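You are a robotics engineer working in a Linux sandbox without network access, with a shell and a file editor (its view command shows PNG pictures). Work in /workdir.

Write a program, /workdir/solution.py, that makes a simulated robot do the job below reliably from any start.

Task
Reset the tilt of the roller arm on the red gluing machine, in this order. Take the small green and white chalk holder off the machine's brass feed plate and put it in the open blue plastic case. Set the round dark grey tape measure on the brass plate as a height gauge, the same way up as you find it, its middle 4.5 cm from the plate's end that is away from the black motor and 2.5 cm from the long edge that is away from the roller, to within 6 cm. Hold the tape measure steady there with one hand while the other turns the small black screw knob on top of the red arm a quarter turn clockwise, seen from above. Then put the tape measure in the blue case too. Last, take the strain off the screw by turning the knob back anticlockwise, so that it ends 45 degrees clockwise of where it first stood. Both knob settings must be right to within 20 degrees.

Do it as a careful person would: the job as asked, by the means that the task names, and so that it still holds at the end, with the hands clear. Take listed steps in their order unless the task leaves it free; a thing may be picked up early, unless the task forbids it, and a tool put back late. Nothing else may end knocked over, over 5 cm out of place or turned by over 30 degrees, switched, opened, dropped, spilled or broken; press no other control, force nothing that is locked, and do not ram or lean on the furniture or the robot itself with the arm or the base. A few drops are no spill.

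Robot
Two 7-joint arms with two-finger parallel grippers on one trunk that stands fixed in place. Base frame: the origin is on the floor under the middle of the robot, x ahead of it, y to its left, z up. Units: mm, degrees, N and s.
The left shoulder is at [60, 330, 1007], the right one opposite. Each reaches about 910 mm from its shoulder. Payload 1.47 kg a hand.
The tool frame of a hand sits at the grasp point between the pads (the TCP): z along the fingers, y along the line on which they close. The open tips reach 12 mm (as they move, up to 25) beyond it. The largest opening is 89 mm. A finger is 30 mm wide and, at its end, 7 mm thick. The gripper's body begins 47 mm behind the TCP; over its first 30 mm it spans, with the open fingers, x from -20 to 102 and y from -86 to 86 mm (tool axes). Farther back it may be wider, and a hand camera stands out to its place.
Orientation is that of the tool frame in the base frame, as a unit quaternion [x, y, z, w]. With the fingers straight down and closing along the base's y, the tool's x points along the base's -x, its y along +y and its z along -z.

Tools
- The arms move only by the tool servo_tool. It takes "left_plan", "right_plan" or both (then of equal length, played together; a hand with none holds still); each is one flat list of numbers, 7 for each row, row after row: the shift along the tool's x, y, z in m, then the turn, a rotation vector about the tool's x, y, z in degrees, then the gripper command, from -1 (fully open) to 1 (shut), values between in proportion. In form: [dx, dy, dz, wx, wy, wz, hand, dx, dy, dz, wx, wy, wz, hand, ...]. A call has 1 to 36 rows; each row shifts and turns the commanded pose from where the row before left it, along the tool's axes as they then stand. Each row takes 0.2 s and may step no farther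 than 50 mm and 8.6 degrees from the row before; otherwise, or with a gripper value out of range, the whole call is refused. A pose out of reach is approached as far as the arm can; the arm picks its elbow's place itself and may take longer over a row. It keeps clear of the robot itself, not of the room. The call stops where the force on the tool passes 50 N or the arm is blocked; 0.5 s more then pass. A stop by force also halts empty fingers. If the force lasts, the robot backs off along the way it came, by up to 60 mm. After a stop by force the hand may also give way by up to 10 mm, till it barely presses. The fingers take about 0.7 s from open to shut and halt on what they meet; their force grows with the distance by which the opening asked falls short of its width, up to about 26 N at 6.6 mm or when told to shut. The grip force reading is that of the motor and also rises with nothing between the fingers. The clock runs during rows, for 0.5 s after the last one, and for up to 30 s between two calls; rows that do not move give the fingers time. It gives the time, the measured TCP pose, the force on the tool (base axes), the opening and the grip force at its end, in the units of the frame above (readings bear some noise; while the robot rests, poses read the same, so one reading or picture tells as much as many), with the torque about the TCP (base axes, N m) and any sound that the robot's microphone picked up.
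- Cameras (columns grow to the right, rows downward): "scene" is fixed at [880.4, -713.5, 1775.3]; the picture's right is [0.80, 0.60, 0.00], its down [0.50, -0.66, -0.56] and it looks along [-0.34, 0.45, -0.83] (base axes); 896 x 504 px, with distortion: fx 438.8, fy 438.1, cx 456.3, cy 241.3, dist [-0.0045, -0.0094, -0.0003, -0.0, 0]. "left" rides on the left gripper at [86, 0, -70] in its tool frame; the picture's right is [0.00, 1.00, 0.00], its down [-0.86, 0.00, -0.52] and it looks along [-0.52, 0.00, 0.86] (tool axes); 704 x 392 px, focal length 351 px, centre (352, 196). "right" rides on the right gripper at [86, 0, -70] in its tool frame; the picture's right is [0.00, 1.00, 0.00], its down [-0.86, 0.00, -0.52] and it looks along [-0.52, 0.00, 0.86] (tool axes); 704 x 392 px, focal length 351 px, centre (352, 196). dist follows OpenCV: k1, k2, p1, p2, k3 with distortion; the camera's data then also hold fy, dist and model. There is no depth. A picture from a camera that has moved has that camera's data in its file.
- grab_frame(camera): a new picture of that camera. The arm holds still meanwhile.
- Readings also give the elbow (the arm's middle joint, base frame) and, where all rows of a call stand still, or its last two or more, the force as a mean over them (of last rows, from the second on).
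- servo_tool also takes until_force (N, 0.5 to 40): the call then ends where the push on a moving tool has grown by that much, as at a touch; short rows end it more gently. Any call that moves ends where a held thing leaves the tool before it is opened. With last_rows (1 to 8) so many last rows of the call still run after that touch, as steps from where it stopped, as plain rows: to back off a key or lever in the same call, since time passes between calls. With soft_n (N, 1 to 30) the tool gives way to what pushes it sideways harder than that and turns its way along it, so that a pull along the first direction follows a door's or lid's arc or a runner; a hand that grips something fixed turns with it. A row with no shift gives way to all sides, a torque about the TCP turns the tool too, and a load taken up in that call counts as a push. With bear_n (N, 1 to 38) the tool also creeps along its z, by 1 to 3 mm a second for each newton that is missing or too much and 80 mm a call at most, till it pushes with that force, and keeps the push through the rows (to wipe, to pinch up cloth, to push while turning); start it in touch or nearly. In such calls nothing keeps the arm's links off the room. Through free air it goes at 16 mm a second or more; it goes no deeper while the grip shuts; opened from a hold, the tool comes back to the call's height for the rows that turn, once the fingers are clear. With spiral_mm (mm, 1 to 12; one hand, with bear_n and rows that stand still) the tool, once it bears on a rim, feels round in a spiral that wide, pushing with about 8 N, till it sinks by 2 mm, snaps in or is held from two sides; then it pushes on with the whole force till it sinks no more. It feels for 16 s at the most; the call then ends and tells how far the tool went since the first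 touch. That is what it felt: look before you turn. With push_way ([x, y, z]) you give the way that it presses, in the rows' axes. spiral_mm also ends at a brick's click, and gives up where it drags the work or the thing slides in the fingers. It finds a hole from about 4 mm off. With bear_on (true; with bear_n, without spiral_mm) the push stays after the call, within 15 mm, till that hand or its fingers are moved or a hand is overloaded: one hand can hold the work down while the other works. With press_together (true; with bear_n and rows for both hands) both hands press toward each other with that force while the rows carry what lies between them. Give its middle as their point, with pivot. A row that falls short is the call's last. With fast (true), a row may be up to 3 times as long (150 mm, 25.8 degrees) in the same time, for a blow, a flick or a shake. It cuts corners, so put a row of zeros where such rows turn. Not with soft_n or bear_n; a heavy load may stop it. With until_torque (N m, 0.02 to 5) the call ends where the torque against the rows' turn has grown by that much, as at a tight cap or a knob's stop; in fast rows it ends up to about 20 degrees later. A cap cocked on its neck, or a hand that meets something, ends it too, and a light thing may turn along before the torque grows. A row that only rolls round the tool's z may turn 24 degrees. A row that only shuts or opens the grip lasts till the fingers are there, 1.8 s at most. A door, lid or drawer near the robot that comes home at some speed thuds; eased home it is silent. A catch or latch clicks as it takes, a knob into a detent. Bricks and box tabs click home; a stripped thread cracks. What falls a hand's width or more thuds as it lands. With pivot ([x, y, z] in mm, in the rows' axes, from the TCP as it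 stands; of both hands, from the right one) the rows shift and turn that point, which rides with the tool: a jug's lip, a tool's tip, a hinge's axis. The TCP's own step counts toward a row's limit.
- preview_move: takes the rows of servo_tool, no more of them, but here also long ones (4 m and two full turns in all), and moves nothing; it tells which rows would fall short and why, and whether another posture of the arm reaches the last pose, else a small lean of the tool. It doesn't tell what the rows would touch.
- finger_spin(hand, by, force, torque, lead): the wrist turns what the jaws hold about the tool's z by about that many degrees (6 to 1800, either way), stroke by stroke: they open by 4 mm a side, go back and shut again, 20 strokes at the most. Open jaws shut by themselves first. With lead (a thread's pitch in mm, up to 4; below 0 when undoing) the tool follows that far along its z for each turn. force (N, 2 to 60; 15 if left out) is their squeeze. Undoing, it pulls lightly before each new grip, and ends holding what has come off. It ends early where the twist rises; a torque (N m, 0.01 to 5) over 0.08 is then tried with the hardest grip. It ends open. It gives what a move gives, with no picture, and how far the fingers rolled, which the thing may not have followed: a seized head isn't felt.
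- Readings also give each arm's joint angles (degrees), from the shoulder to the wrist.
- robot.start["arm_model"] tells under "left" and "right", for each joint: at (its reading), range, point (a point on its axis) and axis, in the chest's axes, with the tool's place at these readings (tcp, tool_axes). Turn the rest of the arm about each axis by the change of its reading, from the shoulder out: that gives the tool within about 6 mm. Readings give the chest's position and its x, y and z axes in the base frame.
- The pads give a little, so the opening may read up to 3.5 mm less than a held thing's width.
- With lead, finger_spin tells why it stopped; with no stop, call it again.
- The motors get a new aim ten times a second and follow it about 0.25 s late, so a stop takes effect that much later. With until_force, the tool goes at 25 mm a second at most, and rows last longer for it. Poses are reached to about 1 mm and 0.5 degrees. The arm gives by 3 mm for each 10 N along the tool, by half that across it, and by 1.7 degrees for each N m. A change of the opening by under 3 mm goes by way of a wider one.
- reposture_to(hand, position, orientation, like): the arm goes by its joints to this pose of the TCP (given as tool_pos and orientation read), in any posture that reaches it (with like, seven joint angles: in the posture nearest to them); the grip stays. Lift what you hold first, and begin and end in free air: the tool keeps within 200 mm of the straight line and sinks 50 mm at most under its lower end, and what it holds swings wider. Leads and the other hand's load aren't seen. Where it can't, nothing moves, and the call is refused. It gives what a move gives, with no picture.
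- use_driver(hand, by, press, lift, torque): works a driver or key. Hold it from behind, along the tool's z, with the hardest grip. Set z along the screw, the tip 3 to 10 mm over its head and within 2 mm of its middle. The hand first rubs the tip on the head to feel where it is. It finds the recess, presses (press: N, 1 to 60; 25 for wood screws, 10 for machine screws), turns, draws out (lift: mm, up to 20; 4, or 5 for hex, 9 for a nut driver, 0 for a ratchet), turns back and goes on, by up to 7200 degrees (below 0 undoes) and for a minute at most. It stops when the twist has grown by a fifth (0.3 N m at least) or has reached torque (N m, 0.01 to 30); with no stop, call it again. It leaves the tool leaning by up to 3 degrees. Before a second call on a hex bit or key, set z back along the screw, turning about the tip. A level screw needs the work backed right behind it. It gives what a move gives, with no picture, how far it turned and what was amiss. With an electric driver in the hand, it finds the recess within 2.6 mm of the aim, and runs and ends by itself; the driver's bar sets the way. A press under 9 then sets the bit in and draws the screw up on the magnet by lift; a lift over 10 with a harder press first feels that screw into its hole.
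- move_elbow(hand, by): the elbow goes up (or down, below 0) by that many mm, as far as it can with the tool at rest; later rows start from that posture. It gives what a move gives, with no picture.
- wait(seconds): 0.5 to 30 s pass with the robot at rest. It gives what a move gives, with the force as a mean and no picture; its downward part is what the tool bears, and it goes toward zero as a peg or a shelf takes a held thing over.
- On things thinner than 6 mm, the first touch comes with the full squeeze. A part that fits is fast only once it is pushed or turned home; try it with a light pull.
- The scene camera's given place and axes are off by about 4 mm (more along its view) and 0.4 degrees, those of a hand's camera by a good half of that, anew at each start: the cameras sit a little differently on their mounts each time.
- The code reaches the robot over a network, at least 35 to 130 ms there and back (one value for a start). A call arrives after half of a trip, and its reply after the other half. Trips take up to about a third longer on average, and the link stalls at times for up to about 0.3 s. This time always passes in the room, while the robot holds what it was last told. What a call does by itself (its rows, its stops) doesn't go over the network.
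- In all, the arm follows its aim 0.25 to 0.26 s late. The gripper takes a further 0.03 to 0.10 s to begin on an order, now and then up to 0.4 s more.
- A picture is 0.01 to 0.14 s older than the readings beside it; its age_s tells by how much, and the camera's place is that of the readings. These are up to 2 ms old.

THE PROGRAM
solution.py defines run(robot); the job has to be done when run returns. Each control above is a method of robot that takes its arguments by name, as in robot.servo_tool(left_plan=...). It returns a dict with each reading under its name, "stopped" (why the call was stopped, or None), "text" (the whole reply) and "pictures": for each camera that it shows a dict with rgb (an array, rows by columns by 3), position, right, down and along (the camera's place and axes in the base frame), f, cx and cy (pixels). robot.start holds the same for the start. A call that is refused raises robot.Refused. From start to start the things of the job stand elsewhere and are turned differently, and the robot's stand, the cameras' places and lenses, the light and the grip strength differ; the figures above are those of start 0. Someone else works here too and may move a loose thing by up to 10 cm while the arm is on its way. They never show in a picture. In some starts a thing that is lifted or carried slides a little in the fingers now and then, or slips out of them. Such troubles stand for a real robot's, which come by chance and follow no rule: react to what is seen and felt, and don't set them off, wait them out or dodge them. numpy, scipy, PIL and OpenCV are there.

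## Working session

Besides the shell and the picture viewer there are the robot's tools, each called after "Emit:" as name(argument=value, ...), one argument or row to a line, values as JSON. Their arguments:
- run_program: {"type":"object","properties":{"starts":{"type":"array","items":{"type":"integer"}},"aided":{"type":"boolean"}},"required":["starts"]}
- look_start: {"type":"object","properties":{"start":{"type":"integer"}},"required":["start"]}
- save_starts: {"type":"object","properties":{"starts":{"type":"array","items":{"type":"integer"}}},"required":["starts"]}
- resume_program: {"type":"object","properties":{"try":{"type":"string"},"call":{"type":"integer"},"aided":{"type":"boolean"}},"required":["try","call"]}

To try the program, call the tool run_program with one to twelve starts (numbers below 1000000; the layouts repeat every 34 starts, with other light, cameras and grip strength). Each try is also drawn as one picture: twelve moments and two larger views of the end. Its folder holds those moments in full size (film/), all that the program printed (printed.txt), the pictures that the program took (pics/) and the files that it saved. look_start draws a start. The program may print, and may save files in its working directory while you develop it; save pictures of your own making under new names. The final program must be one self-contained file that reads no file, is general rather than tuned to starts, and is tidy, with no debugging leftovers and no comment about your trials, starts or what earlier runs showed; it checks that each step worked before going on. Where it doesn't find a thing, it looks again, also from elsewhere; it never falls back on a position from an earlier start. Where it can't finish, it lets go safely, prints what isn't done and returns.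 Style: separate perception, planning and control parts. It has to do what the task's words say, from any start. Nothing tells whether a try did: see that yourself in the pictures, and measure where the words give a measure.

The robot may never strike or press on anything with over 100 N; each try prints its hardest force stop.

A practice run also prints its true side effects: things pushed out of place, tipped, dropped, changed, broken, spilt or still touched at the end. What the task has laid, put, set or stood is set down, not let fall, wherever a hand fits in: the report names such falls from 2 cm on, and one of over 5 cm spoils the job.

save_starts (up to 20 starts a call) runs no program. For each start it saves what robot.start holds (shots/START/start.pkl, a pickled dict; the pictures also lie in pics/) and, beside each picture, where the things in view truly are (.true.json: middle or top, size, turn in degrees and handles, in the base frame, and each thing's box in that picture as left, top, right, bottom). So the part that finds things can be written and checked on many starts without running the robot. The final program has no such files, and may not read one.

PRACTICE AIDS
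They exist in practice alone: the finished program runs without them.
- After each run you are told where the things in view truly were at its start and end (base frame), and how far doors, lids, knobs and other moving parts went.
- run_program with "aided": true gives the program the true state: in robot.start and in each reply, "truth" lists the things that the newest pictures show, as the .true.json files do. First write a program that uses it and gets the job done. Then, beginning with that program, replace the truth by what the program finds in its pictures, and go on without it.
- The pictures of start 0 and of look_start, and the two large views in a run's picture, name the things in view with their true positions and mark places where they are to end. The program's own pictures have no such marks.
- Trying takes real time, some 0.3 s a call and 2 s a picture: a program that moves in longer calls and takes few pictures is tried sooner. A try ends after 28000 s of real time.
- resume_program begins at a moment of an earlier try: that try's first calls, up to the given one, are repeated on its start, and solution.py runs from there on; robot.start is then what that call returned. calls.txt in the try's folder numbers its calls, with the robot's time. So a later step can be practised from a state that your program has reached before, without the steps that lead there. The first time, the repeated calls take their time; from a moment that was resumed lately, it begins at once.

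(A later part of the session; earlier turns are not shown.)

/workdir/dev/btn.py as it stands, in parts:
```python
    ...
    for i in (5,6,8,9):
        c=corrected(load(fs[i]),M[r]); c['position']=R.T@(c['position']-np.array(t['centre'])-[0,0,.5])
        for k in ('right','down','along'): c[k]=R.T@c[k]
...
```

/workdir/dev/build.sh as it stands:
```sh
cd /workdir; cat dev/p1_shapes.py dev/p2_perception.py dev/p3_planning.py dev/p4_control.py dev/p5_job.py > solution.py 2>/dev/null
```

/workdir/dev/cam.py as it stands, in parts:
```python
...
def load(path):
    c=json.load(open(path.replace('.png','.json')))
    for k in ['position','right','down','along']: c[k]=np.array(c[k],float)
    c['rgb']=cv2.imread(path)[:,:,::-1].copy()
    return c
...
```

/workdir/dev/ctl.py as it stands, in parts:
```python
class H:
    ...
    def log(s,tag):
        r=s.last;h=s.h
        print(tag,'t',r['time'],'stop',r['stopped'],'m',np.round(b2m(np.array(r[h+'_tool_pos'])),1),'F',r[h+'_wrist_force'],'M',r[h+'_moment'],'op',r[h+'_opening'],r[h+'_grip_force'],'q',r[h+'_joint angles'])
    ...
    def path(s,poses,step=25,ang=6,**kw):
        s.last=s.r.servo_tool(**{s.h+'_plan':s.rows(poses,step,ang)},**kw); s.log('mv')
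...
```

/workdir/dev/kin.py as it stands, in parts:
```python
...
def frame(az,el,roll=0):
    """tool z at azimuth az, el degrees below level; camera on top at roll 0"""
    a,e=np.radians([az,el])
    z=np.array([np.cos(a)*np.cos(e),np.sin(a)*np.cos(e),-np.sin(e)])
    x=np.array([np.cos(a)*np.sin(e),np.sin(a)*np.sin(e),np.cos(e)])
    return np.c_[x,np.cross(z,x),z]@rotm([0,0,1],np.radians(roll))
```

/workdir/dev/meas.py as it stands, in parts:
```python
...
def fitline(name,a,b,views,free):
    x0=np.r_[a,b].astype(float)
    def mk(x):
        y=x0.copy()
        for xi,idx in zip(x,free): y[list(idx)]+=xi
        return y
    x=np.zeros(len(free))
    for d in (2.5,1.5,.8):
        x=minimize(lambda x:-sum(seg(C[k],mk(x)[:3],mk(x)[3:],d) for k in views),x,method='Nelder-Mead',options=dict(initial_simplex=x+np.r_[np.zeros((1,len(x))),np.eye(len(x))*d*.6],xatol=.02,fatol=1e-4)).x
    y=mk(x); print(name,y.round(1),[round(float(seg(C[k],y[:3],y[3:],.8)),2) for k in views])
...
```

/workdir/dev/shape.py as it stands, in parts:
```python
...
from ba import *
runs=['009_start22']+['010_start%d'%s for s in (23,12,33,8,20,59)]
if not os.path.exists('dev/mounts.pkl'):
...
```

View /workdir/dev/m0.png

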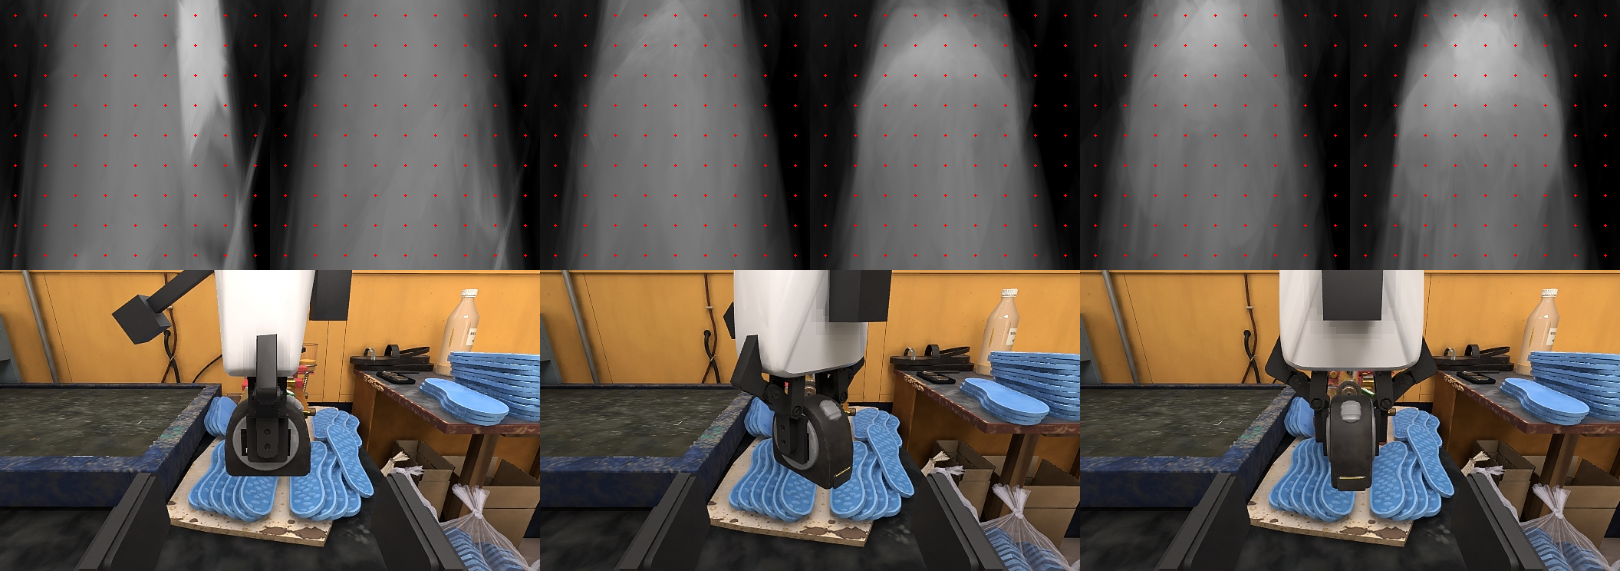

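```bash
cd /workdir; cat > dev/p1_shapes.py <<'EOF'
"""Reset the tilt of the roller arm on the red gluing machine.

The right hand carries the things and turns the knob; the left hand steadies the tape measure.
Lengths are in mm, angles in degrees and forces in N. The parts of this file are geometry, shapes,
perception, planning, control and the job.
"""
import itertools
from collections import namedtuple

import cv2
import numpy as np
from scipy.optimize import least_squares, minimize
from scipy.spatial.transform import Rotation


class Trouble(Exception):
    """A step did not work."""


# ======================================================================================================
# Geometry
# ======================================================================================================

X, Y, Z = np.eye(3)


def unit(v):
    return v / np.linalg.norm(v, axis=-1, keepdims=True)


def wrap(angle, period=360.0):
    return (angle + period / 2) % period - period / 2


def turn(axis, angle):
    return Rotation.from_rotvec(np.radians(angle) * np.asarray(axis, float)).as_matrix()


def azimuth(v):
    return float(np.degrees(np.arctan2(v[1], v[0])))


def heading(angle):
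    return np.array([np.cos(np.radians(angle)), np.sin(np.radians(angle)), 0.0])


def grid(xs, ys, zs):
    return np.array(list(itertools.product(*map(np.atleast_1d, (xs, ys, zs)))), float)


def ring(centre, a, b, count=24):
    """Points round the ellipse with the half axes a and b."""
    t = np.linspace(0, 2 * np.pi, count, endpoint=False)[:, None]
    return np.asarray(centre, float) + np.cos(t) * a + np.sin(t) * b


def rectangle(half_x, half_y, z, x=0.0):
    return np.array([[x + i * half_x, j * half_y, z] for i, j in ((1, 1), (-1, 1), (-1, -1), (1, -1))], float)


def loop(points):
    """The segments of a closed line through the points."""
    return np.stack([points, np.roll(points, -1, axis=0)], axis=1)


def silhouette(points, eye):
    """The segments that bound the convex hull of the points, seen from the eye."""
    along = unit(points.mean(0) - eye)
    across = np.linalg.svd(along[None])[2][1:]
    flat = (points - eye) @ across.T / ((points - eye) @ along)[:, None]
    return loop(points[cv2.convexHull((1000 * flat).astype(np.float32), returnPoints=False)[:, 0]])


class Pose:
    """A frame with origin p and axes R. Calling it takes points out of that frame."""

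    def __init__(self, p=(0, 0, 0), R=np.eye(3)):
        self.p, self.R = np.array(p, float), np.array(R, float)

    def __call__(self, points):
        return np.asarray(points, float) @ self.R.T + self.p

    def __matmul__(self, other):
        return Pose(self(other.p), self.R @ other.R)

    def local(self, points):
        return (np.asarray(points, float) - self.p) @ self.R

    def inverse(self):
        return Pose(-self.p @ self.R, self.R.T)

    def shifted(self, by):
        return Pose(self.p + by, self.R)

    def distance(self, other):
        return float(np.linalg.norm(self.p - other.p))

    def angle(self, other):
        return float(np.degrees(Rotation.from_matrix(self.R.T @ other.R).magnitude()))

    @property
    def yaw(self):
        return azimuth(self.R[:, 0])


def upright(p, yaw):
    return Pose(p, turn(Z, yaw))


class Box:
    def __init__(self, pose, xs, ys, zs):
        low, high = np.array([xs, ys, zs], float).T
        self.pose, self.half = pose @ Pose((low + high) / 2), (high - low) / 2

    def excess(self, local):
        return np.abs(local) - self.half

    def distance(self, points):
        """Signed distance of the points from the surface."""
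        q = self.excess(self.pose.local(points))
        return np.linalg.norm(np.maximum(q, 0), axis=-1) + np.minimum(q.max(-1), 0)


class Rod(Box):
    def __init__(self, pose, a, b, radius):
        a, b = np.array(a, float), np.array(b, float)
        axes = Rotation.align_vectors([b - a], [Z])[0].as_matrix()
        self.pose, self.half = pose @ Pose((a + b) / 2, axes), np.array([radius, np.linalg.norm(b - a) / 2])

    def excess(self, local):
        return np.stack([np.hypot(local[..., 0], local[..., 1]), np.abs(local[..., 2])], -1) - self.half


# ======================================================================================================
# Shapes, each in its own frame
# ======================================================================================================

class Machine:
    """Origin: the middle of the brass plate's face; x toward the motor, y toward the roller."""
    RISE = 161.0                                  # of the plate over the table
    FAR_PLATE = -3.0                              # level of the steel plate behind the roller
    GAUGE = np.array([-45.0, -5.0, 0.0])          # where the tape measure is asked to stand
    LAST_STAND = -85.0                            # with its middle any farther out, it would tip off
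    KNOB = np.array([170.7, -24.0, 82.0])
    ROLLER = ((-78, 49.3, 31), (131, 49.3, 31), 23.3)
    ARM = ((185, 49.3, 31), (270, 49.3, 31), 21.5)
    EDGES = np.array([[(-96, -26.7, -0.5), (90, -33.4, -0.2)], [(87.7, -30, 0), (88.7, -8, 0)],
                      [(-98.3, -25, 0), (-98.3, -8, 0)], [(-90.5, 10, 0), (-90.5, 30, 0)],
                      [(-105.7, -5, -8), (-105.7, 110, -8)], [(-88, 112.7, -4), (95, 110.5, -4)],
                      [(159, -50, 39.4), (159, 20, 39.4)], [(159, -53, 39.4), (180, -53, 39.4)]])

    @classmethod
    def outline(cls, eye):
        lines = [cls.EDGES, Knob.outline(eye - cls.KNOB, lobes=0) + cls.KNOB]
        for a, b, radius in (cls.ROLLER, cls.ARM):
            sides = silhouette(np.vstack([ring(end, radius * Y, radius * Z, 72) for end in (a, b)]), eye)
            lines.append(sides[np.abs(sides[:, 0, 0] - sides[:, 1, 0]) > 1])
        return np.concatenate(lines)

    @classmethod
    def solids(cls, pose):
        boxes = [((-97, 90), (-33, 40), (-8, 0)),             # brass plate
                 ((-106, 95), (-6, 112), (-120, -7)),         # bracket and frame
                 ((-88, 95), (60, 112), (-10, -3)),           # steel plate
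                 ((93, 130), (-14, 20), (-40, 18)),           # brass block
                 ((95, 300), (-55, 118), (-160, -8)),         # red body
                 ((159, 181), (-53, 30), (0, 40)),            # cross arm
                 ((120, 290), (72, 122), (-10, 44)),          # hinge
                 ((-200, 340), (-150, 210), (-161, -112))]    # board with insoles
        rods = [cls.ROLLER,
                ((-92, 49.3, 31), (-78, 49.3, 31), 13),       # roller cap
                ((131, 49.3, 31), (290, 49.3, 31), 23),       # red arm
                ((124, 10, 0), (124, 10, 29), 8),             # bolt
                ((153, -50, 25), (90, -50, -90), 7),          # spring
                ((206, 3, 27), (235, 6, 107), 6),             # lever
                ((170.7, -24, 40), (170.7, -24, 94), 24),     # knob
                ((266, -67, -10), (266, -67, 90), 37),        # cup
                ((336, 38, -100), (336, 38, 128), 50)]        # motor
        return [Box(pose, *box) for box in boxes] + [Rod(pose, *rod) for rod in rods]


class Knob:
    """Origin: its middle; x through one of its seven lobes."""
    PERIOD = 360 / 7
    WIDTH = 45.0

    @staticmethod
    def outline(eye, lobes=1.0):
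        t = np.linspace(0, 2 * np.pi, 84, endpoint=False)
        radius = 22.0 + 2.0 * lobes * np.cos(7 * t)
        rim = np.stack([radius * np.cos(t), radius * np.sin(t), 0 * t], -1)
        rim[:, 2] = np.where(np.sum(rim * (eye - rim), -1) > 0, -3.0, 3.0)
        return loop(rim)


class Case:
    """Origin: the middle of its floor; y along its longer side."""
    NAME = "the blue case"
    RISE = 4.0                                    # of the origin over what it stands on
    INSIDE = np.array([48.0, 56.5])
    RIM = 22.0

    @classmethod
    def outline(cls, eye):
        return silhouette(np.vstack([rectangle(51.3, 59.5, cls.RIM), rectangle(51.3, 59.5, -cls.RISE)]), eye)

    @classmethod
    def solids(cls, pose):
        return [Box(pose, (-52, 52), (-60, 60), (-cls.RISE, cls.RIM))]


class Chalk:
    """Origin: the middle of its green body; x toward the chalk tip."""
    NAME = "the chalk holder"
    RISE = 5.5
    SPAN = ((-27.5, 37.0), (-6.0, 6.0), (-5.5, 5.5))
    POINTS = grid(np.linspace(*SPAN[0], 9), SPAN[1], SPAN[2])

    @staticmethod
    def outline(eye):
        body = grid((-27.3, 27.3), (-6, 6), (-5.5, 5.5))
        return np.concatenate([loop(rectangle(24.7, 4.1, 5.5)), silhouette(body, eye)])

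    @staticmethod
    def tip_outline(eye):
        return silhouette(grid((27.5, 36.5), (-4.2, 4.2), (-4, 4)), eye)

    @classmethod
    def solids(cls, pose):
        return [Box(pose, *cls.SPAN)]


class Tape:
    """Origin: its middle; z away from its flat foot, x toward the lock button."""
    NAME = "the tape measure"
    RISE = 33.5
    SPAN = ((-36.0, 36.0), (-16.0, 16.0), (-33.5, 33.5))
    POINTS = grid(np.linspace(*SPAN[0], 7), np.linspace(*SPAN[1], 3), np.linspace(*SPAN[2], 5))
    BUTTON = np.array([22.0, 0.0, 27.0])

    @classmethod
    def outline(cls, eye):
        band = [ring(y * Y, 33.5 * X, 33.5 * Z) for y in (-14.5, 14.5)] + [grid((-35, 35), (-14, 14), -32)]
        caps = [ring(y * Y, 24.5 * X, 24.5 * Z) for y in (-17.5, 17.5)]
        lines = [silhouette(np.vstack(band + caps), eye)]
        facing = unit(cls.BUTTON)
        if unit(eye - cls.BUTTON) @ facing > 0.3:
            lines.append(loop(ring(cls.BUTTON, 8 * Y, 9.5 * np.cross(Y, facing), 16)))
        return np.concatenate(lines)

    @classmethod
    def solids(cls, pose):
        return [Box(pose, *cls.SPAN)]


class Gripper:
    """Origin: the TCP; z along the fingers, y along the line on which they close."""
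    WIDEST = 89.0
    HALF_WIDTH = 15.0                             # of a finger
    THICKNESS = ((0, 7), (6.9, 7), (7, 13.3), (15, 13.3), (23, 13.3), (31, 13.3), (38, 13.3), (46, 19.4),
                 (55, 27.7), (62, 34))            # of a finger, by the distance from its tip
    CAMERA = Pose((86, 0, -70), np.array([[0, 1, 0], [-0.8553, 0, -0.5181], [-0.5181, 0, 0.8553]]).T)

    @staticmethod
    def tip(opening):
        """How far the finger tips reach beyond the TCP."""
        return np.sqrt(55.0 ** 2 - (opening / 2 - 9) ** 2) - 29.9

    @classmethod
    def finger(cls, opening, side):
        return np.vstack([grid(np.linspace(-cls.HALF_WIDTH, cls.HALF_WIDTH, 5),
                               side * (opening / 2 + np.array([0, thick])), cls.tip(opening) - back)
                          for back, thick in cls.THICKNESS])

    @classmethod
    def points(cls, opening):
        knuckle = min(86.0, 55 + 0.36 * opening)
        return np.vstack([cls.finger(opening, 1), cls.finger(opening, -1),
                          grid((-12, 0, 12), (-knuckle, knuckle), (-45, -60)),
                          grid((-28, 0, 28), np.linspace(-52, 52, 5), -47),
                          grid((-38, 38), np.linspace(-52, 52, 5), (-75, -105, -135)),
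                          grid(0, (-55, 55), (-80, -110, -140)),
                          grid((60, 82, 104), (-22, 0, 22), (-50, -85)),
                          ring(-180 * Z, 50 * X, 50 * Y, 8)])


EOF
cat > dev/p2_perception.py <<'EOF'
# ======================================================================================================
# Perception
# ======================================================================================================

Sighting = namedtuple("Sighting", "pose score")


def ramp(value, low, high):
    return np.clip((value - low) / (high - low), 0, 1)


def redness(r, g, b):
    return ramp((r - np.maximum(g, b)) / (r + 20), 0.35, 0.5)


def brassiness(r, g, b):
    return ramp((np.minimum(r, g) - b) / (g + 20), 0.15, 0.3) * ramp(g / (r + 1), 0.68, 0.78)


def blueness(r, g, b):
    return ramp((b - r) / (b + 30), 0.2, 0.6)


def greenness(r, g, b):
    return ramp((g - np.maximum(r, b)) / (g + 30), 0.0, 0.2)


def lightness(r, g, b):
    return np.log(np.minimum(np.minimum(r, g), b) + 15)


def colourfulness(r, g, b):
    top = np.maximum(np.maximum(r, g), b)
    return (top - np.minimum(np.minimum(r, g), b)) / (top + 30)


class View:
    """A picture with its camera. `hidden` lists groups of points whose hulls cover the room in it."""

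    def __init__(self, picture, hidden=()):
        axes = np.column_stack([picture[key] for key in ("right", "down", "along")])
        self.given = self.pose = Pose(picture["position"], Rotation.from_matrix(axes).as_matrix())
        self.focal = np.array([picture["f"], picture.get("fy", picture["f"])])
        self.centre = np.array([picture["cx"], picture["cy"]])
        self.radial = picture.get("dist", (0, 0))[:2]
        self.raw = np.ascontiguousarray(picture["rgb"], np.uint8)
        self.rgb = cv2.GaussianBlur(self.raw.astype(np.float32), (0, 0), 0.7)
        free = np.ones(self.raw.shape[:2], np.uint8)
        for points in hidden:
            ahead = points[self.pose.local(points)[:, 2] > 10]
            cv2.fillConvexPoly(free, cv2.convexHull(self.project(ahead).astype(np.int32)), 0)
        self.free = cv2.erode(free, np.ones((13, 13), np.uint8))

    def remount(self, mount):
        self.pose = self.given @ mount

    def project(self, points):
        local = self.pose.local(points)
        flat = local[..., :2] / np.maximum(local[..., 2:], 1.0)
        r2 = np.minimum(np.sum(flat * flat, -1, keepdims=True), 2.0)
        return self.centre + self.focal * flat * (1 + self.radial[0] * r2 + self.radial[1] * r2 * r2)

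    @staticmethod
    def _pick(image, pixels, method):
        at = np.clip(pixels - 0.5, -9, 9999).astype(np.float32)
        picked = cv2.remap(image, at.reshape(-1, pixels.shape[-2], 2), None, method)
        return picked.reshape(pixels.shape[:-1] + image.shape[2:])

    def colours(self, pixels):
        return self._pick(self.rgb, pixels, cv2.INTER_LINEAR)

    def shows(self, pixels):
        return self._pick(self.free, pixels, cv2.INTER_NEAREST) > 0


def calibrate_mount(views):
    """How a hand camera sits on its mount, from the features that its pictures have in common."""
    sift, matcher = cv2.SIFT_create(1500), cv2.BFMatcher()
    features = []
    for view in views:
        keys, descriptors = sift.detectAndCompute(cv2.cvtColor(view.raw, cv2.COLOR_RGB2GRAY), view.free)
        if len(keys) > 20:
            flat = (np.array([key.pt for key in keys]) + 0.25 - view.centre) / view.focal
            features.append((view.given, unit(np.c_[flat, np.ones(len(flat))]), descriptors))

    def misses(mount, a, rays_a, b, rays_b):
        a, b = a @ mount, b @ mount
        return 350 * np.sum(unit(np.cross(b.p - a.p, rays_a @ a.R.T)) * (rays_b @ b.R.T), 1)

    def as_mount(x):
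        return Pose(x[:3], turn(x[3:], 1))

    pairs = []
    for (a, rays_a, marks_a), (b, rays_b, marks_b) in itertools.combinations(features, 2):
        same = np.array([(m.queryIdx, m.trainIdx) for m, n in matcher.knnMatch(marks_a, marks_b, 2)
                         if m.distance < 0.7 * n.distance])
        if a.distance(b) > 40 and len(same) >= 15:
            same = same[np.abs(misses(Pose(), a, rays_a[same[:, 0]], b, rays_b[same[:, 1]])) < 8]
            pairs.append((a, rays_a[same[:, 0]], b, rays_b[same[:, 1]]))

    def residuals(x):
        mount = as_mount(x)
        return np.concatenate([misses(mount, *pair) for pair in pairs] + [x * np.repeat([0.2, 1.6], 3)])

    return as_mount(least_squares(residuals, np.zeros(6), loss="cauchy", f_scale=0.4).x)


def scan(views, pattern, frame, xs, ys, yaws, count=1):
    """The best places of a colour pattern on the grid xs by ys of the frame, each with its best yaw.

    The pattern is given `at(feature, points)`, the mean of a colour feature over some points of its shape.
    """
    step, maps = xs[1] - xs[0], {}

    def level(feature, z, pad):
        if (feature, z, pad) not in maps:
            gx, gy = np.meshgrid(*(a[0] + step * np.arange(-pad, len(a) + pad) for a in (xs, ys)))
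            points = frame(np.stack([gx, gy, np.full(gx.shape, z)], -1))
            total, weight = np.zeros(gx.shape, np.float32), np.zeros(gx.shape, np.float32)
            for view in views:
                pixels = view.project(points)
                shown = view.shows(pixels)
                total += shown * feature(*np.moveaxis(view.colours(pixels), -1, 0))
                weight += shown
            maps[feature, z, pad] = np.where(weight > 0, total / np.maximum(weight, 1), np.nan)
        return maps[feature, z, pad]

    def at(feature, points, yaw):
        pad = int(np.hypot(points[:, 0], points[:, 1]).max() / step) + 1
        cells = pad + np.round(points @ turn(Z, yaw).T[:, :2] / step).astype(int)
        return sum(level(feature, z, pad)[j:j + len(ys), i:i + len(xs)]
                   for (i, j), z in zip(cells, points[:, 2])) / len(points)

    scores = np.nan_to_num([pattern(lambda feature, points: at(feature, points, yaw)) for yaw in yaws], nan=-9)
    best, found = scores.max(0), []
    for _ in range(count):
        j, i = np.unravel_index(best.argmax(), best.shape)
        found.append(Sighting(frame @ upright((xs[i], ys[j], 0), yaws[scores[:, j, i].argmax()]), best[j, i]))
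        best[np.hypot(*np.meshgrid(xs - xs[i], ys - ys[j])) < 40] = -9
    return found


def edge_score(views, outline, pose, reach, contrast):
    """A function that tells, from 0 to 1, how well the outline lies on edges at poses near this one."""
    probes = []
    for view in views:
        segments = outline(pose.local(view.pose.p))
        counts = np.ceil(np.linalg.norm(segments[:, 1] - segments[:, 0], axis=1) / 2).astype(int)
        ways = np.repeat(unit(segments[:, 1] - segments[:, 0]), counts, axis=0)
        points = np.vstack([a + (b - a) * (np.arange(n)[:, None] + 0.5) / n for (a, b), n in zip(segments, counts)])
        pixels = view.project(pose(points))
        across = reach * unit(view.project(pose(points + ways)) - pixels + 1e-9)[:, ::-1] * (1, -1)
        shown = view.shows(pixels + across) & view.shows(pixels - across)
        if shown.mean() > 0.3:
            probes.append((view, points[shown], across[shown]))

    def score(near):
        strengths = [np.zeros(1)]
        for view, points, across in probes:
            pixels = view.project(near(points))
            a, b = view.colours(np.stack([pixels + across, pixels - across]))
            strengths.append(np.tanh(np.linalg.norm(a - b, axis=1) / (contrast * (np.mean(a + b, 1) / 2 + 25))))
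        return float(np.concatenate(strengths).mean())

    return score


def fit(views, outline, pose, level_known=True, reaches=(3.0, 1.5, 1.0), contrast=0.6):
    """Shift the pose and turn it about the vertical till the outline lies on the edges in the pictures."""
    size = np.linalg.norm(outline(500 * Z), axis=-1).max()
    pixel = np.mean([view.pose.distance(pose) / view.focal[0] for view in views])
    free = 3 if level_known else 4

    def moved(x):
        return Pose(pose.p + (x[1], x[2], 0 if level_known else x[3]), turn(Z, np.degrees(x[0] / size)) @ pose.R)

    for reach in reaches:
        score = edge_score(views, outline, pose, reach, contrast)
        simplex = np.vstack([np.zeros(free), np.eye(free) * reach * pixel])
        best = minimize(lambda x: -score(moved(x)), np.zeros(free), method="Nelder-Mead",
                        options=dict(initial_simplex=simplex, xatol=0.05, fatol=1e-4))
        pose = moved(best.x)
    return Sighting(pose, edge_score(views, outline, pose, 2.0, contrast)(pose))


def span(half, step):
    return np.arange(-half, half + step / 2, step)


def machine_pattern(at):
    arm, cross_arm = grid(range(145, 280, 22), (40, 58), 48), grid(170, (-45, 5, 20), 39)
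    plate, roller = grid(range(-75, 80, 30), (-20, 0), 0), grid(range(-60, 100, 30), 49, 48)
    return (at(redness, arm) + 0.5 * at(redness, cross_arm) + at(brassiness, plate) - at(redness, roller)
            - at(redness, plate) - at(brassiness, grid(range(-75, 80, 30), -50, 0))
            - 0.5 * at(redness, grid(range(165, 180, 10), (-30, -18), 85)))


def case_pattern(at):
    rim = np.vstack([grid((-44, 44), span(50, 25), 12), grid(span(22, 22), (-52, 52), 12)])
    sides = [grid(s * 64, span(50, 25), 12) for s in (-1, 1)] + [grid(span(44, 22), s * 72, 12) for s in (-1, 1)]
    return at(blueness, rim) - sum(at(blueness, side) for side in sides) / 2


def tape_pattern(at):
    button = at(lightness, Tape.BUTTON + grid((-3, 3), (-3, 3), 0))
    crown = np.vstack([grid(x, (-8, 0, 8), round(np.sqrt(33.5 ** 2 - x * x))) for x in (-18, -8, 2)])
    band = at(lightness, crown)
    caps = np.minimum(*(at(lightness, grid((-10, 0, 10), y, 22)) for y in (-17, 17)))
    around = at(lightness, ring(np.zeros(3), 55 * X, 40 * Y, 14))
    grey = 2 * (0.3 - at(colourfulness, crown))
    return np.minimum.reduce([button - band, 1.5 * (band - around), 1.5 * (caps - around), 3 * grey])


def chalk_pattern(at):
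    along = span(21, 7)
    strip = grid(along, 0, 5.5)
    borders = [grid(along, y, 5.5) for y in (-5.3, 5.3)] + [grid((-26.3, 26.3), (-2, 2), 5.5)]
    green = sum(at(greenness, border) for border in borders) / 3 - at(greenness, strip)
    ridge = at(lightness, strip) - np.maximum.reduce([at(lightness, border) for border in borders])
    return np.minimum(2 * green, ridge) + 0.3 * (2 * green + ridge)


def find_machine(views, shoulder):
    """Search the arm's reach for the red machine with its brass plate, at any bench height."""
    found = [scan(views, machine_pattern, Pose((*shoulder[:2], z)), np.arange(200, 1000, 12.0), span(800, 12),
                  np.arange(0, 360, 8))[0] for z in shoulder[2] - np.arange(40, 250, 40)]
    best = max(found, key=lambda sighting: sighting.score)
    return best.pose if best.score > 1.0 else None


def fit_machine(views, rough):
    near = max((scan(views, machine_pattern, rough.shifted(z * Z), span(30, 3), span(30, 3), span(10, 2))[0]
                for z in span(30, 10)), key=lambda sighting: sighting.score)
    starts = [near.pose.shifted(near.pose.R @ shift) for shift in grid((-8, 8), 0, (-8, 8))]
    return max((fit(views, Machine.outline, start, level_known=False, reaches=(7, 3.5, 1.8, 1)) for start in starts),
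               key=lambda sighting: sighting.score)


EOF
cat > dev/data.py <<'EOF'
import sys,glob,json,pickle,time,os
import numpy as np, cv2
src=''.join(open(f'/workdir/dev/{p}.py').read() for p in ('p1_shapes','p2_perception','p3_planning','p4_control','p5_job') if os.path.exists(f'/workdir/dev/{p}.py'))
open('/tmp/sol.py','w').write(src); sys.path.insert(0,'/tmp')
from sol import *
np.set_printoptions(precision=1,suppress=True,linewidth=170)
RUNS=['009_start22']+['010_start%d'%s for s in (23,12,33,8,20,59)]
def picture(f):
    c=json.load(open(f.replace('.png','.json'))); c['rgb']=cv2.imread(f)[:,:,::-1].copy(); return c
def handview(f,opening=89,held=None):
    c=picture(f); v=View(c); tool=v.pose@Gripper.CAMERA.inverse()
    return View(c,[tool(Gripper.finger(opening,s)) for s in (1,-1)]+([tool(held)] if held is not None else []))
def survey(r):
    fs=sorted(glob.glob(f'/workdir/runs/{r}/pics/*_right.png'))[1:]; log=json.load(open(f'/workdir/runs/{r}/log.json'))
    return [handview(f) for f in fs],log[-1][4]
def tp(t,yaw=0): return upright(t.get('centre',t.get('top')),t['yaw']+yaw)
def err(p,t,period=360): return np.r_[t.local(p.p),wrap(p.yaw-t.yaw,period)]
def draw(view,outline,pose,half=None,size=260):
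    seg=outline(pose.local(view.pose.p))
    if half is None: im=view.raw[:,:,::-1].copy(); M=np.array([[1.,0,0],[0,1,0]])
    else:
        c=view.project(pose.p[None])[0]; s=size/2/(half*view.focal[0]/view.pose.distance(pose)); M=np.array([[s,0,size/2-s*c[0]],[0,s,size/2-s*c[1]]])
        M2=M.copy(); M2[:,2]+=s*.5-.5; im=cv2.warpAffine(view.raw[:,:,::-1],M2,(size,size),flags=cv2.INTER_CUBIC)
    for a in view.project(pose(seg)):
        a=((a@M[:,:2].T+M[:,2]-.5)*16).astype(int); cv2.line(im,tuple(map(int,a[0])),tuple(map(int,a[1])),(255,0,255),1,cv2.LINE_AA,4)
    return im
EOF
cat > dev/t2.py <<'EOF'
from data import *
S=np.array([60,-330,1007.])
for r in RUNS:
    V,T=survey(r); t0=time.time(); tm=tp(T['brass feed plate'],90)
    m=find_machine([V[0],V[5],V[6]],S); t1=time.time()
    mount=calibrate_mount(V[:7]); [v.remount(mount) for v in V]; t2=time.time()
    f=fit_machine(V[1:5],m); t3=time.time()
    print(r,err(m,tm),err(f.pose,tm),round(f.score,2),mount.p,np.round([t1-t0,t2-t1,t3-t2],1))
im=V[5].raw[:,:,::-1].copy(); im[V[5].free==0]//=2; im[V[5].free==0,2]+=60
cv2.imwrite('/workdir/dev/m0.png',np.vstack([np.hstack([draw(V[i],Machine.outline,f.pose) for i in (1,2)]),np.hstack([draw(V[3],Machine.outline,f.pose),im])]))
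EOF
cd dev; python t2.py
```

```text
009_start22 [  2.1  10.6 -34.   -3. ] [ 0.2 -0.3 -0.7 -0.5] 0.67 [-0.2 -1.   0.3] [0.8 2.5 4.3]
010_start23 [ 19.1  -6.4 -74.    5. ] [ 0.1  0.6  0.2 -0.2] 0.69 [0.3 0.6 3.1] [1.2 2.  3.8]
010_start12 [  2.1  10.6 -34.   -3. ] [ 1.1  0.1 -1.3 -0.2] 0.68 [ 1.2 -1.7  1.6] [0.8 1.8 3.8]
010_start33 [ 19.1  -6.4 -74.    5. ] [ 0.1  0.1  1.4 -0.4] 0.65 [ 1.2  2.  -1.1] [0.8 1.8 3.6]
010_start8 [ 27.6  19.1 -74.   -3. ] [13.1  0.3 -0.5 -0.5] 0.59 [-1.9  1.4 -2.7] [0.9 1.7 4.2]
010_start20 [ 19.8  11.3 -74.   -3. ] [ 0.1  0.2  0.2 -0.4] 0.64 [-0.4 -3.5  0.5] [1.  2.1 3.6]
010_start59 [ 19.1  -6.4 -74.    5. ] [ 0.2 -0.8 -0.  -0.3] 0.7 [ 2.   0.1 -2.4] [0.9 1.7 4.1]
```

View /workdir/dev/m0.png

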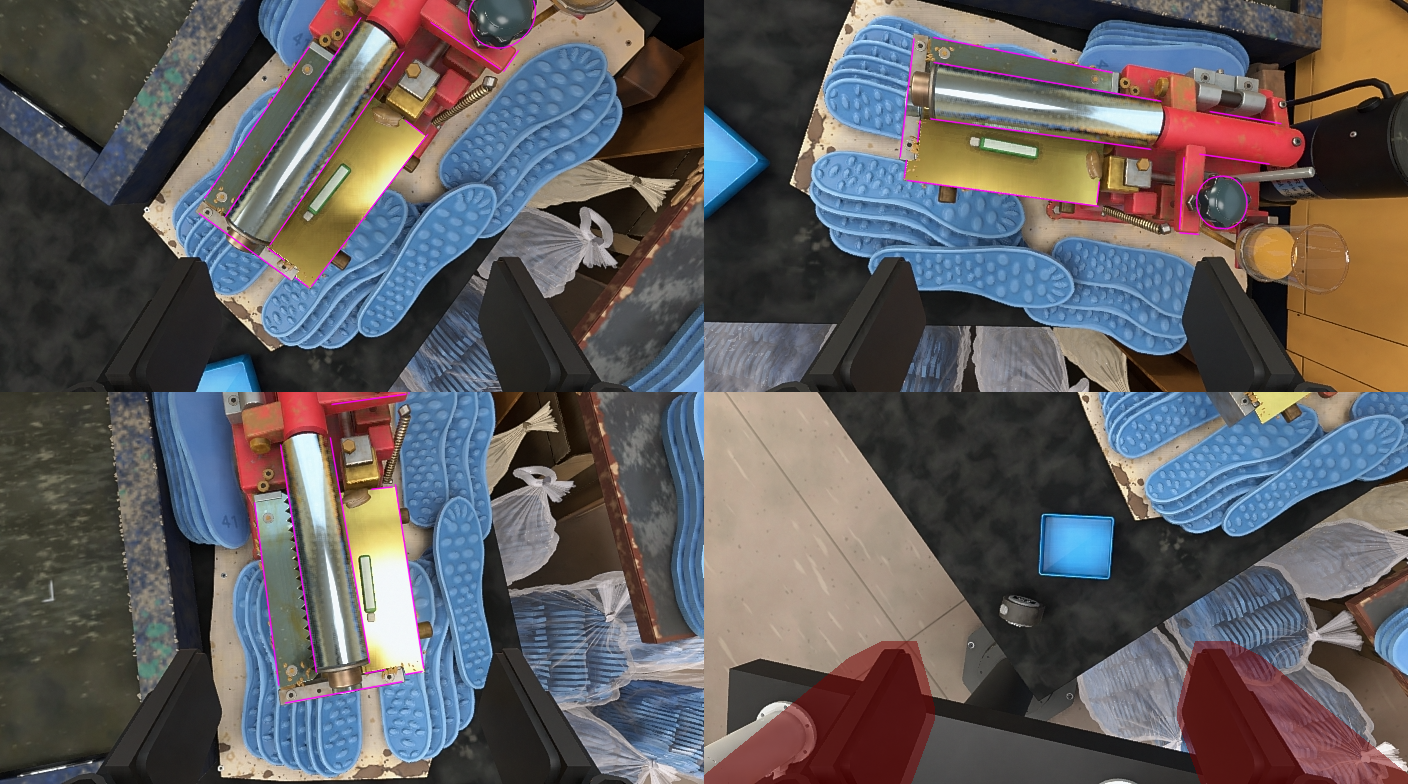

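```bash
cd /workdir; python - <<'EOF'
s=open('dev/p2_perception.py').read()
i=s.index('def fit_machine')
s=s[:i]+'''def fit_machine(views, rough):
    pose = max((scan(views, machine_pattern, rough.shifted(z * Z), span(40, 4), span(40, 4), span(12, 2))[0]
                for z in span(80, 10)), key=lambda sighting: sighting.score).pose
    pose = fit(views, Machine.outline, pose, level_known=False, reaches=(7, 3.5, 1.8)).pose
    score = edge_score(views, Machine.outline, pose, 2.0, 0.6)
    pose = max((pose.shifted(pose.R @ (x * X)) for x in span(40, 1.5)), key=score)
    return fit(views, Machine.outline, pose, level_known=False, reaches=(2.5, 1.5, 1))


'''
open('dev/p2_perception.py','w').write(s)
EOF
cat > dev/t3.py <<'EOF'
from data import *
S=np.array([60,-330,1007.]); ims=[]
MM=pickle.load(open('/tmp/mm.pkl','rb')) if os.path.exists('/tmp/mm.pkl') else {}
for r in RUNS:
    V,T=survey(r); tm=tp(T['brass feed plate'],90)
    if r not in MM:
        sc=View(picture(f'/workdir/runs/{r}/pics/000_scene.png'))
        m=find_machine([V[0],V[5],V[6],sc],S); mount=calibrate_mount(V[:7]); [v.remount(mount) for v in V]
        f=fit_machine(V[1:5],m); MM[r]=(mount,f.pose); print(r,err(m,tm),err(f.pose,tm),round(f.score,2))
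    mount,m=MM[r]; [v.remount(mount) for v in V]; table=m.p[2]-161
    t0=time.time(); W=[V[0],V[5],V[6]]
    tc=tp(T['blue case']); c=scan(W,case_pattern,Pose((600,-100,table+4)),span(400,5),span(500,5),np.arange(0,180,10),3)
    f=fit(V[7:8],Case.outline,c[0].pose,reaches=(8,4,2,1))
    print(r,'case',err(c[0].pose,tc,180),[round(float(k.score),2) for k in c],err(f.pose,tc,180),round(f.score,2),round(time.time()-t0,1)); ims.append(draw(V[7],Case.outline,f.pose,90,220))
    t0=time.time(); tt=tp(T['tape measure']); c=scan(W,tape_pattern,Pose((600,-100,table+33.5)),span(400,3),span(500,3),np.arange(0,360,12),3)
    f=fit(V[8:9],Tape.outline,c[0].pose,reaches=(5,2.5,1.2)); g=fit(V[9:10],Tape.outline,f.pose,reaches=(6,3,1.5))
    print('     tape',err(c[0].pose,tt),[round(float(k.score),2) for k in c],err(f.pose,tt),round(f.score,2),err(g.pose,tt),round(g.score,2),round(time.time()-t0,1)); ims+= [draw(V[8],Tape.outline,f.pose,55,220),draw(V[9],Tape.outline,g.pose,55,220)]
    t0=time.time(); tk=tp(T['chalk holder'])@Pose((-4.3,0,0))
    c=scan([V[1],V[2],V[4]],chalk_pattern,m@Pose((0,0,5.5)),span(110,1.2),span(40,1.2),np.arange(0,180,4),2)+scan([V[3]],chalk_pattern,m@Pose((0,95,2.5)),span(110,1.2),span(30,1.2),np.arange(0,180,4),2)
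    b=max(c,key=lambda k:k.score); f=fit(V[10:11],Chalk.outline,b.pose); g=fit(V[10:12],Chalk.outline,b.pose,level_known=False)
    tips=[edge_score(V[10:12],Chalk.tip_outline,p,1.5,.6)(p) for p in (tk,tk@upright((0,0,0),180))]
    print('     chalk',err(b.pose,tk,180),[round(float(k.score),2) for k in c],err(f.pose,tk,180),round(f.score,2),err(g.pose,tk,180),np.round(np.array(tips)*100),round(time.time()-t0,1)); ims.append(draw(V[10],Chalk.outline,f.pose,45,220))
pickle.dump(MM,open('/tmp/mm.pkl','wb'))
cv2.imwrite('/workdir/dev/m0.png',np.hstack([np.vstack(ims[i:i+4]) for i in range(0,len(ims),4)]))
EOF
cd dev; rm -f /tmp/mm.pkl; python t3.py
```

```text
009_start22 [-6.4  2.1  6.  -3. ] [ 0.2 -0.3 -0.9 -0.5] 0.67
009_start22 case [ 0.4  2.2 -0.9 -5. ] [0.82, 0.18, 0.17] [ 0.4 -0.6 -0.9 -0.1] 0.99 0.2
     tape [ 608.   181.7   -0.4 -106. ] [0.6, 0.59, 0.58] [ 608.   181.7   -0.4 -106. ] 0.0 [ 608.   181.7   -0.4 -106. ] 0.0 1.1
     chalk [-0.1 -0.9 -1.4  1.5] [1.13, 0.25, 0.33, 0.26] [-0.4 -0.8 -1.4  0.8] 0.78 [-0.2 -0.5 -1.9 -0.4] [64. 28.] 0.7
010_start23 [-6.4  2.1  6.  -3. ] [ 0.1  0.6  0.2 -0.2] 0.69
010_start23 case [-1.  -3.9  0.2 -4. ] [0.94, 0.19, 0.19] [ 0.1 -1.1  0.2 -0.5] 0.99 0.3
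     tape [ 1.4 -3.3  0.7  2. ] [0.59, 0.59, 0.57] [ 1.2  0.7  0.7 -1.7] 0.7 [ 0.9  0.2  0.7 -3.2] 0.57 1.2
     chalk [ 0.1 -0.3 -0.3 -0.2] [0.15, 0.13, 1.02, 0.42] [-0.5 -0.7 -0.3 -0.1] 0.84 [-0.5 -0.5 -0.2 -0.1] [66. 49.] 0.9
010_start12 [-14.8  10.6   6.   -3. ] [ 1.2  0.1 -1.3 -0.2] 0.68
010_start12 case [ 1.1  0.9 -1.3  4. ] [0.95, 0.21, 0.2] [-0.5 -0.2 -1.3 -0.2] 0.98 0.3
     tape [-176.2  660.6   -0.8  -18. ] [0.58, 0.53, 0.5] [-176.2  660.6   -0.8  -18. ] 0.0 [-176.2  660.6   -0.8  -18. ] 0.0 1.2
     chalk [ 0.  -0.1 -1.8  3.8] [0.2, 0.15, 1.25, 0.39] [-0.5 -1.1 -1.8  0. ] 0.7 [-0.1 -1.3 -6.2 -0.5] [36. 39.] 0.9
010_start33 [-6.4  2.1  6.  -3. ] [ 0.1  0.1  1.4 -0.4] 0.65
010_start33 case [-0.8 -1.2  1.4  2. ] [0.85, 0.2, 0.15] [ 0.2  1.   1.4 -0.5] 0.96 0.3
     tape [-1.1 -0.9  1.9  7. ] [0.59, 0.54, 0.53] [ 1.4 -1.3  1.9  1. ] 0.73 [ 0.4 -2.   1.9  2.2] 0.7 1.2
     chalk [ 1.3  0.3  0.9 -1.4] [1.03, 0.28, 0.3, 0.29] [1.3 0.5 0.9 1.9] 0.82 [ 0.   0.4 -3.4  0.3] [55. 27.] 0.8
010_start8 [-14.8  10.6   6.   -3. ] [ 0.1  0.6  0.3 -0.4] 0.66
010_start8 case [ 0.8 -0.6  0.3 -5. ] [0.85, 0.24, 0.16] [ 0.1  1.1  0.3 -0.2] 0.99 0.2
     tape [-4.5 -2.9  0.8  1. ] [0.64, 0.54, 0.54] [ 0.4 -2.3  0.8  1.6] 0.69 [-3.3 -2.3  0.8 -0.5] 0.55 1.0
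     chalk [ 0.8  0.7 -0.2  0.6] [1.12, 0.29, 0.28, 0.26] [ 1.5  0.4 -0.2  0.8] 0.8 [ 1.8  0.4 -2.6  0.6] [78. 22.] 0.7
010_start20 [-5.7  2.8  6.  -3. ] [ 0.2  0.2  0.1 -0.4] 0.64
010_start20 case [ 1.3 -2.9  0.1  2. ] [0.91, 0.14, 0.13] [-0.1  0.3  0.1 -0.1] 0.99 0.3
     tape [ 579.1 -441.     0.6 -105. ] [0.62, 0.56, 0.56] [ 579.1 -441.     0.6 -105. ] 0.0 [ 579.1 -441.     0.6 -105. ] 0.0 0.9
     chalk [-2.5 -0.1 -0.4  1.6] [0.78, 0.29, 0.31, 0.25] [-0.5  0.2 -0.4 -0.5] 0.86 [-0.   0.2  0.1 -0.2] [79. 48.] 0.7
010_start59 [-6.4  2.1  6.  -3. ] [ 0.2 -0.8  0.  -0.3] 0.7
010_start59 case [-1.7  2.2  0.   3. ] [0.91, 0.2, 0.17] [ 0.   0.6  0.  -0.6] 0.99 0.4
     tape [-1.2  1.9  0.5  0. ] [0.66, 0.62, 0.49] [ 0.  -1.5  0.5  1.3] 0.78 [ 0.  -1.8  0.5  1. ] 0.69 1.3
     chalk [ 0.1  1.1 -0.5 -0.3] [1.25, 0.34, 0.31, 0.3] [-0.8  1.3 -0.5  0.2] 0.83 [-0.9  0.4 -3.   0.6] [57. 25.] 0.8
```

View /workdir/dev/m0.png

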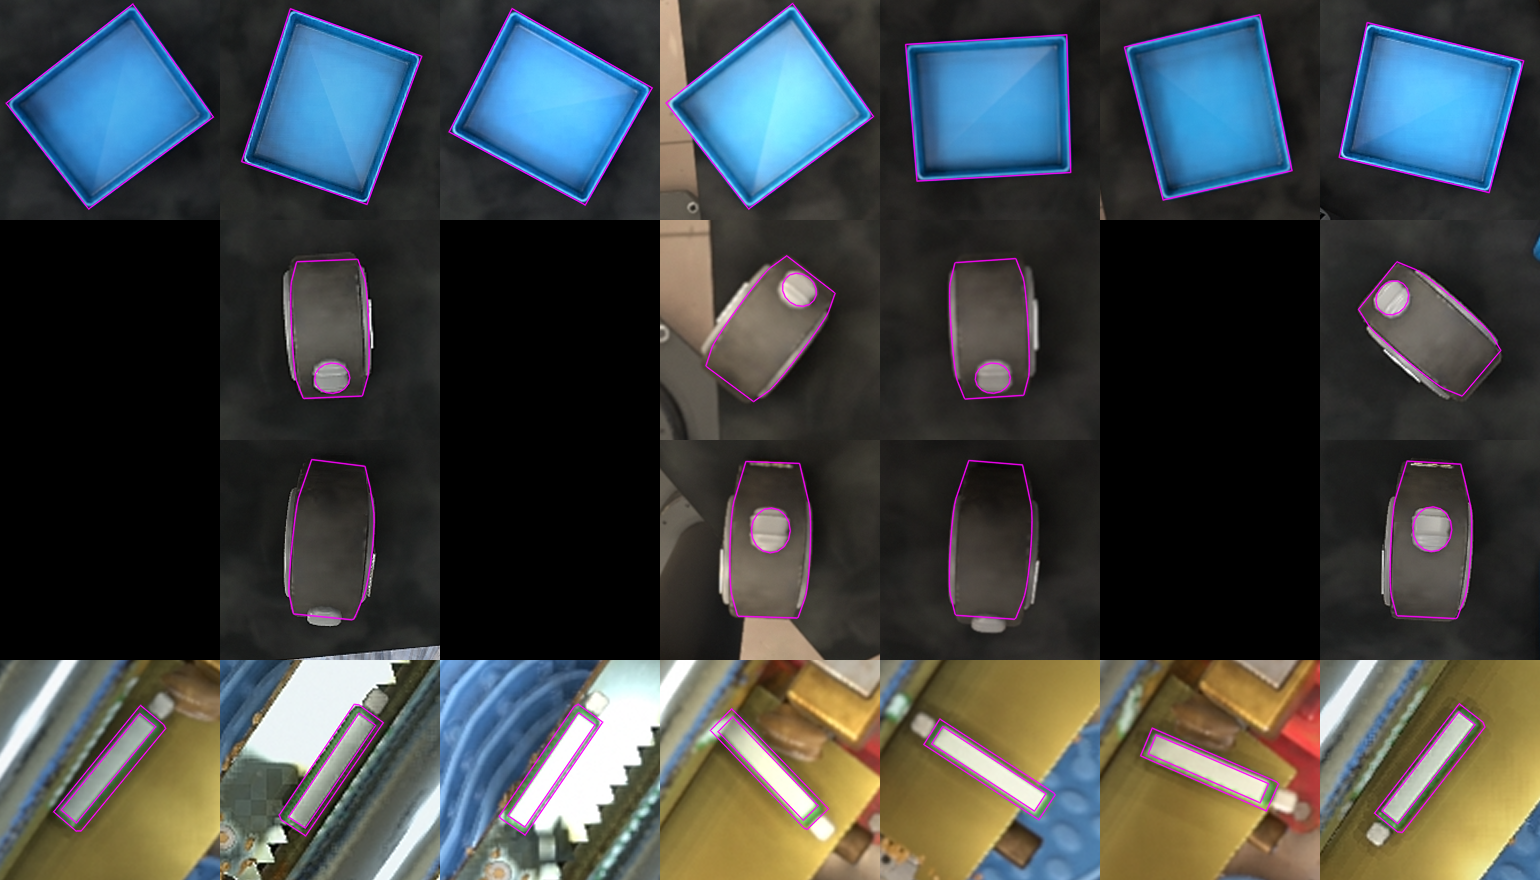

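```bash
cd /workdir; cat > dev/t4.py <<'EOF'
from data import *
MM=pickle.load(open('/tmp/mm.pkl','rb')); D=[]
for r in RUNS:
    V,T=survey(r); [v.remount(MM[r][0]) for v in V]; t=tp(T['tape measure']); t.p[2]=753.5; D.append((V,t))
def mk(P):
    b1,b2,rx,rz,fx,cr,cy,ci,bx,bz,br,bl,cz,cri=P
    def outline(eye):
        band=[ring(y*Y,rx*X,rz*Z) for y in (-b1,b1)]+[grid((-fx,fx),(-b2,b2),-32)]
        caps=[ring(y*Y+cz*Z,cr*X,cr*Z) for y in (-cy,cy)]
        B=np.array([bx,0,bz]); f=unit(B); bt=ring(B,br*Y,bl*np.cross(Y,f),16)
        lines=[silhouette(np.vstack(band+caps+[bt]),eye)]
        for y in (-ci,ci):
            s=loop(ring(y*Y+cz*Z,cri*X,cri*Z)); m=s.mean(1); lines.append(s[np.sum(unit(m*(1,0,1))*unit(eye-m),1)>0.3])
        if unit(eye-B)@f>.3: lines.append(loop(bt))
        return np.concatenate(lines)
    return outline
P=np.array([15.5,14.5,33.5,33.5,35,24.5,19,16,22,27,8.3,10,0,26])
def sc(P,reach):
    o=mk(P); return np.mean([edge_score([V[i]],o,t,reach,.6)(t) for V,t in D for i in (8,9,5)])
for reach,st in ((2,1),(1.5,.5),(1.2,.3)):
    best=sc(P,reach)
    for it in range(3):
        for k in range(len(P)):
            for d in (st,-st):
                Q=P.copy(); Q[k]+=d; s=sc(Q,reach)
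                if s>best: P,best=Q,s; break
    print(P,best)
o=mk(P); ims=[]
for V,t in D:
    s0=t.shifted(np.array([2.5,-3,0]))@upright((0,0,0),6)
    f=fit(V[8:9],o,s0,reaches=(5,2.5,1.2)); g=fit(V[9:10],o,f.pose,reaches=(6,3,1.5)); h=fit([V[5],V[6]],o,s0); k=fit(V[8:10],o,s0,reaches=(5,2.5,1.2))
    print(*[f'{err(a.pose,t)} {a.score:.2f}' for a in (f,g,h,k)])
    ims.append(np.vstack([draw(V[8],o,f.pose,55,220),draw(V[9],o,g.pose,55,220),draw(V[5],o,h.pose,55,220)]))
cv2.imwrite('/workdir/dev/m0.png',np.hstack(ims))
EOF
cd dev; time python t4.py
```

```text
[13.5 13.5 34.5 35.5 36.  23.5 20.  16.  23.  29.   8.3 10.   2.  28. ] 0.7382477992544203
[14.  14.  35.  35.  35.5 23.  20.  16.  23.  29.   7.8 10.5  2.  28. ] 0.7004327975987066
[13.7 14.  35.  34.7 35.2 23.  20.  16.3 23.  29.   8.1 10.5  1.7 27.7] 0.6602660806253591
[-0.4 -0.3  0.  -0.2] 0.82 [-0.5 -0.2  0.  -0.5] 0.78 [-1.4 -0.3  0.  -0.2] 0.71 [-0.5 -0.2  0.  -0.4] 0.80
[-0.3 -0.5  0.  -0.2] 0.84 [ 0.  -0.5  0.   0.2] 0.77 [ 0.4 -0.7  0.  -0.4] 0.77 [-0.2 -0.5  0.  -0.1] 0.81
[ 1.  -0.   0.  -0.5] 0.79 [ 0.8 -0.1  0.  -0.6] 0.80 [-0.1  1.1  0.  -0.7] 0.72 [ 0.9 -0.1  0.  -0.4] 0.79
[ 0.1  0.1  0.  -0.4] 0.79 [ 0.  -0.1  0.  -1. ] 0.82 [ 0.7  1.1  0.  -0.9] 0.72 [ 0.  -0.   0.  -0.9] 0.81
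[-1.3 -0.9  0.   0.2] 0.76 [-0.4 -0.7  0.   0.7] 0.73 [-1.9 -1.4  0.   0.6] 0.70 [-0.7 -0.7  0.   0.3] 0.74
[ 0.2 -0.2  0.   0.2] 0.82 [ 0.2  0.5  0.  -0.4] 0.78 [0.3 0.3 0.  0.2] 0.77 [0.1 0.3 0.  0.1] 0.79
[-1.4 -0.4  0.  -0.1] 0.87 [-0.5 -0.5  0.  -0.3] 0.84 [-1.   0.6  0.   0.4] 0.73 [-0.9 -0.5  0.  -0.4] 0.85
real	0m33.882s
user	0m30.049s
sys	0m0.935s
```

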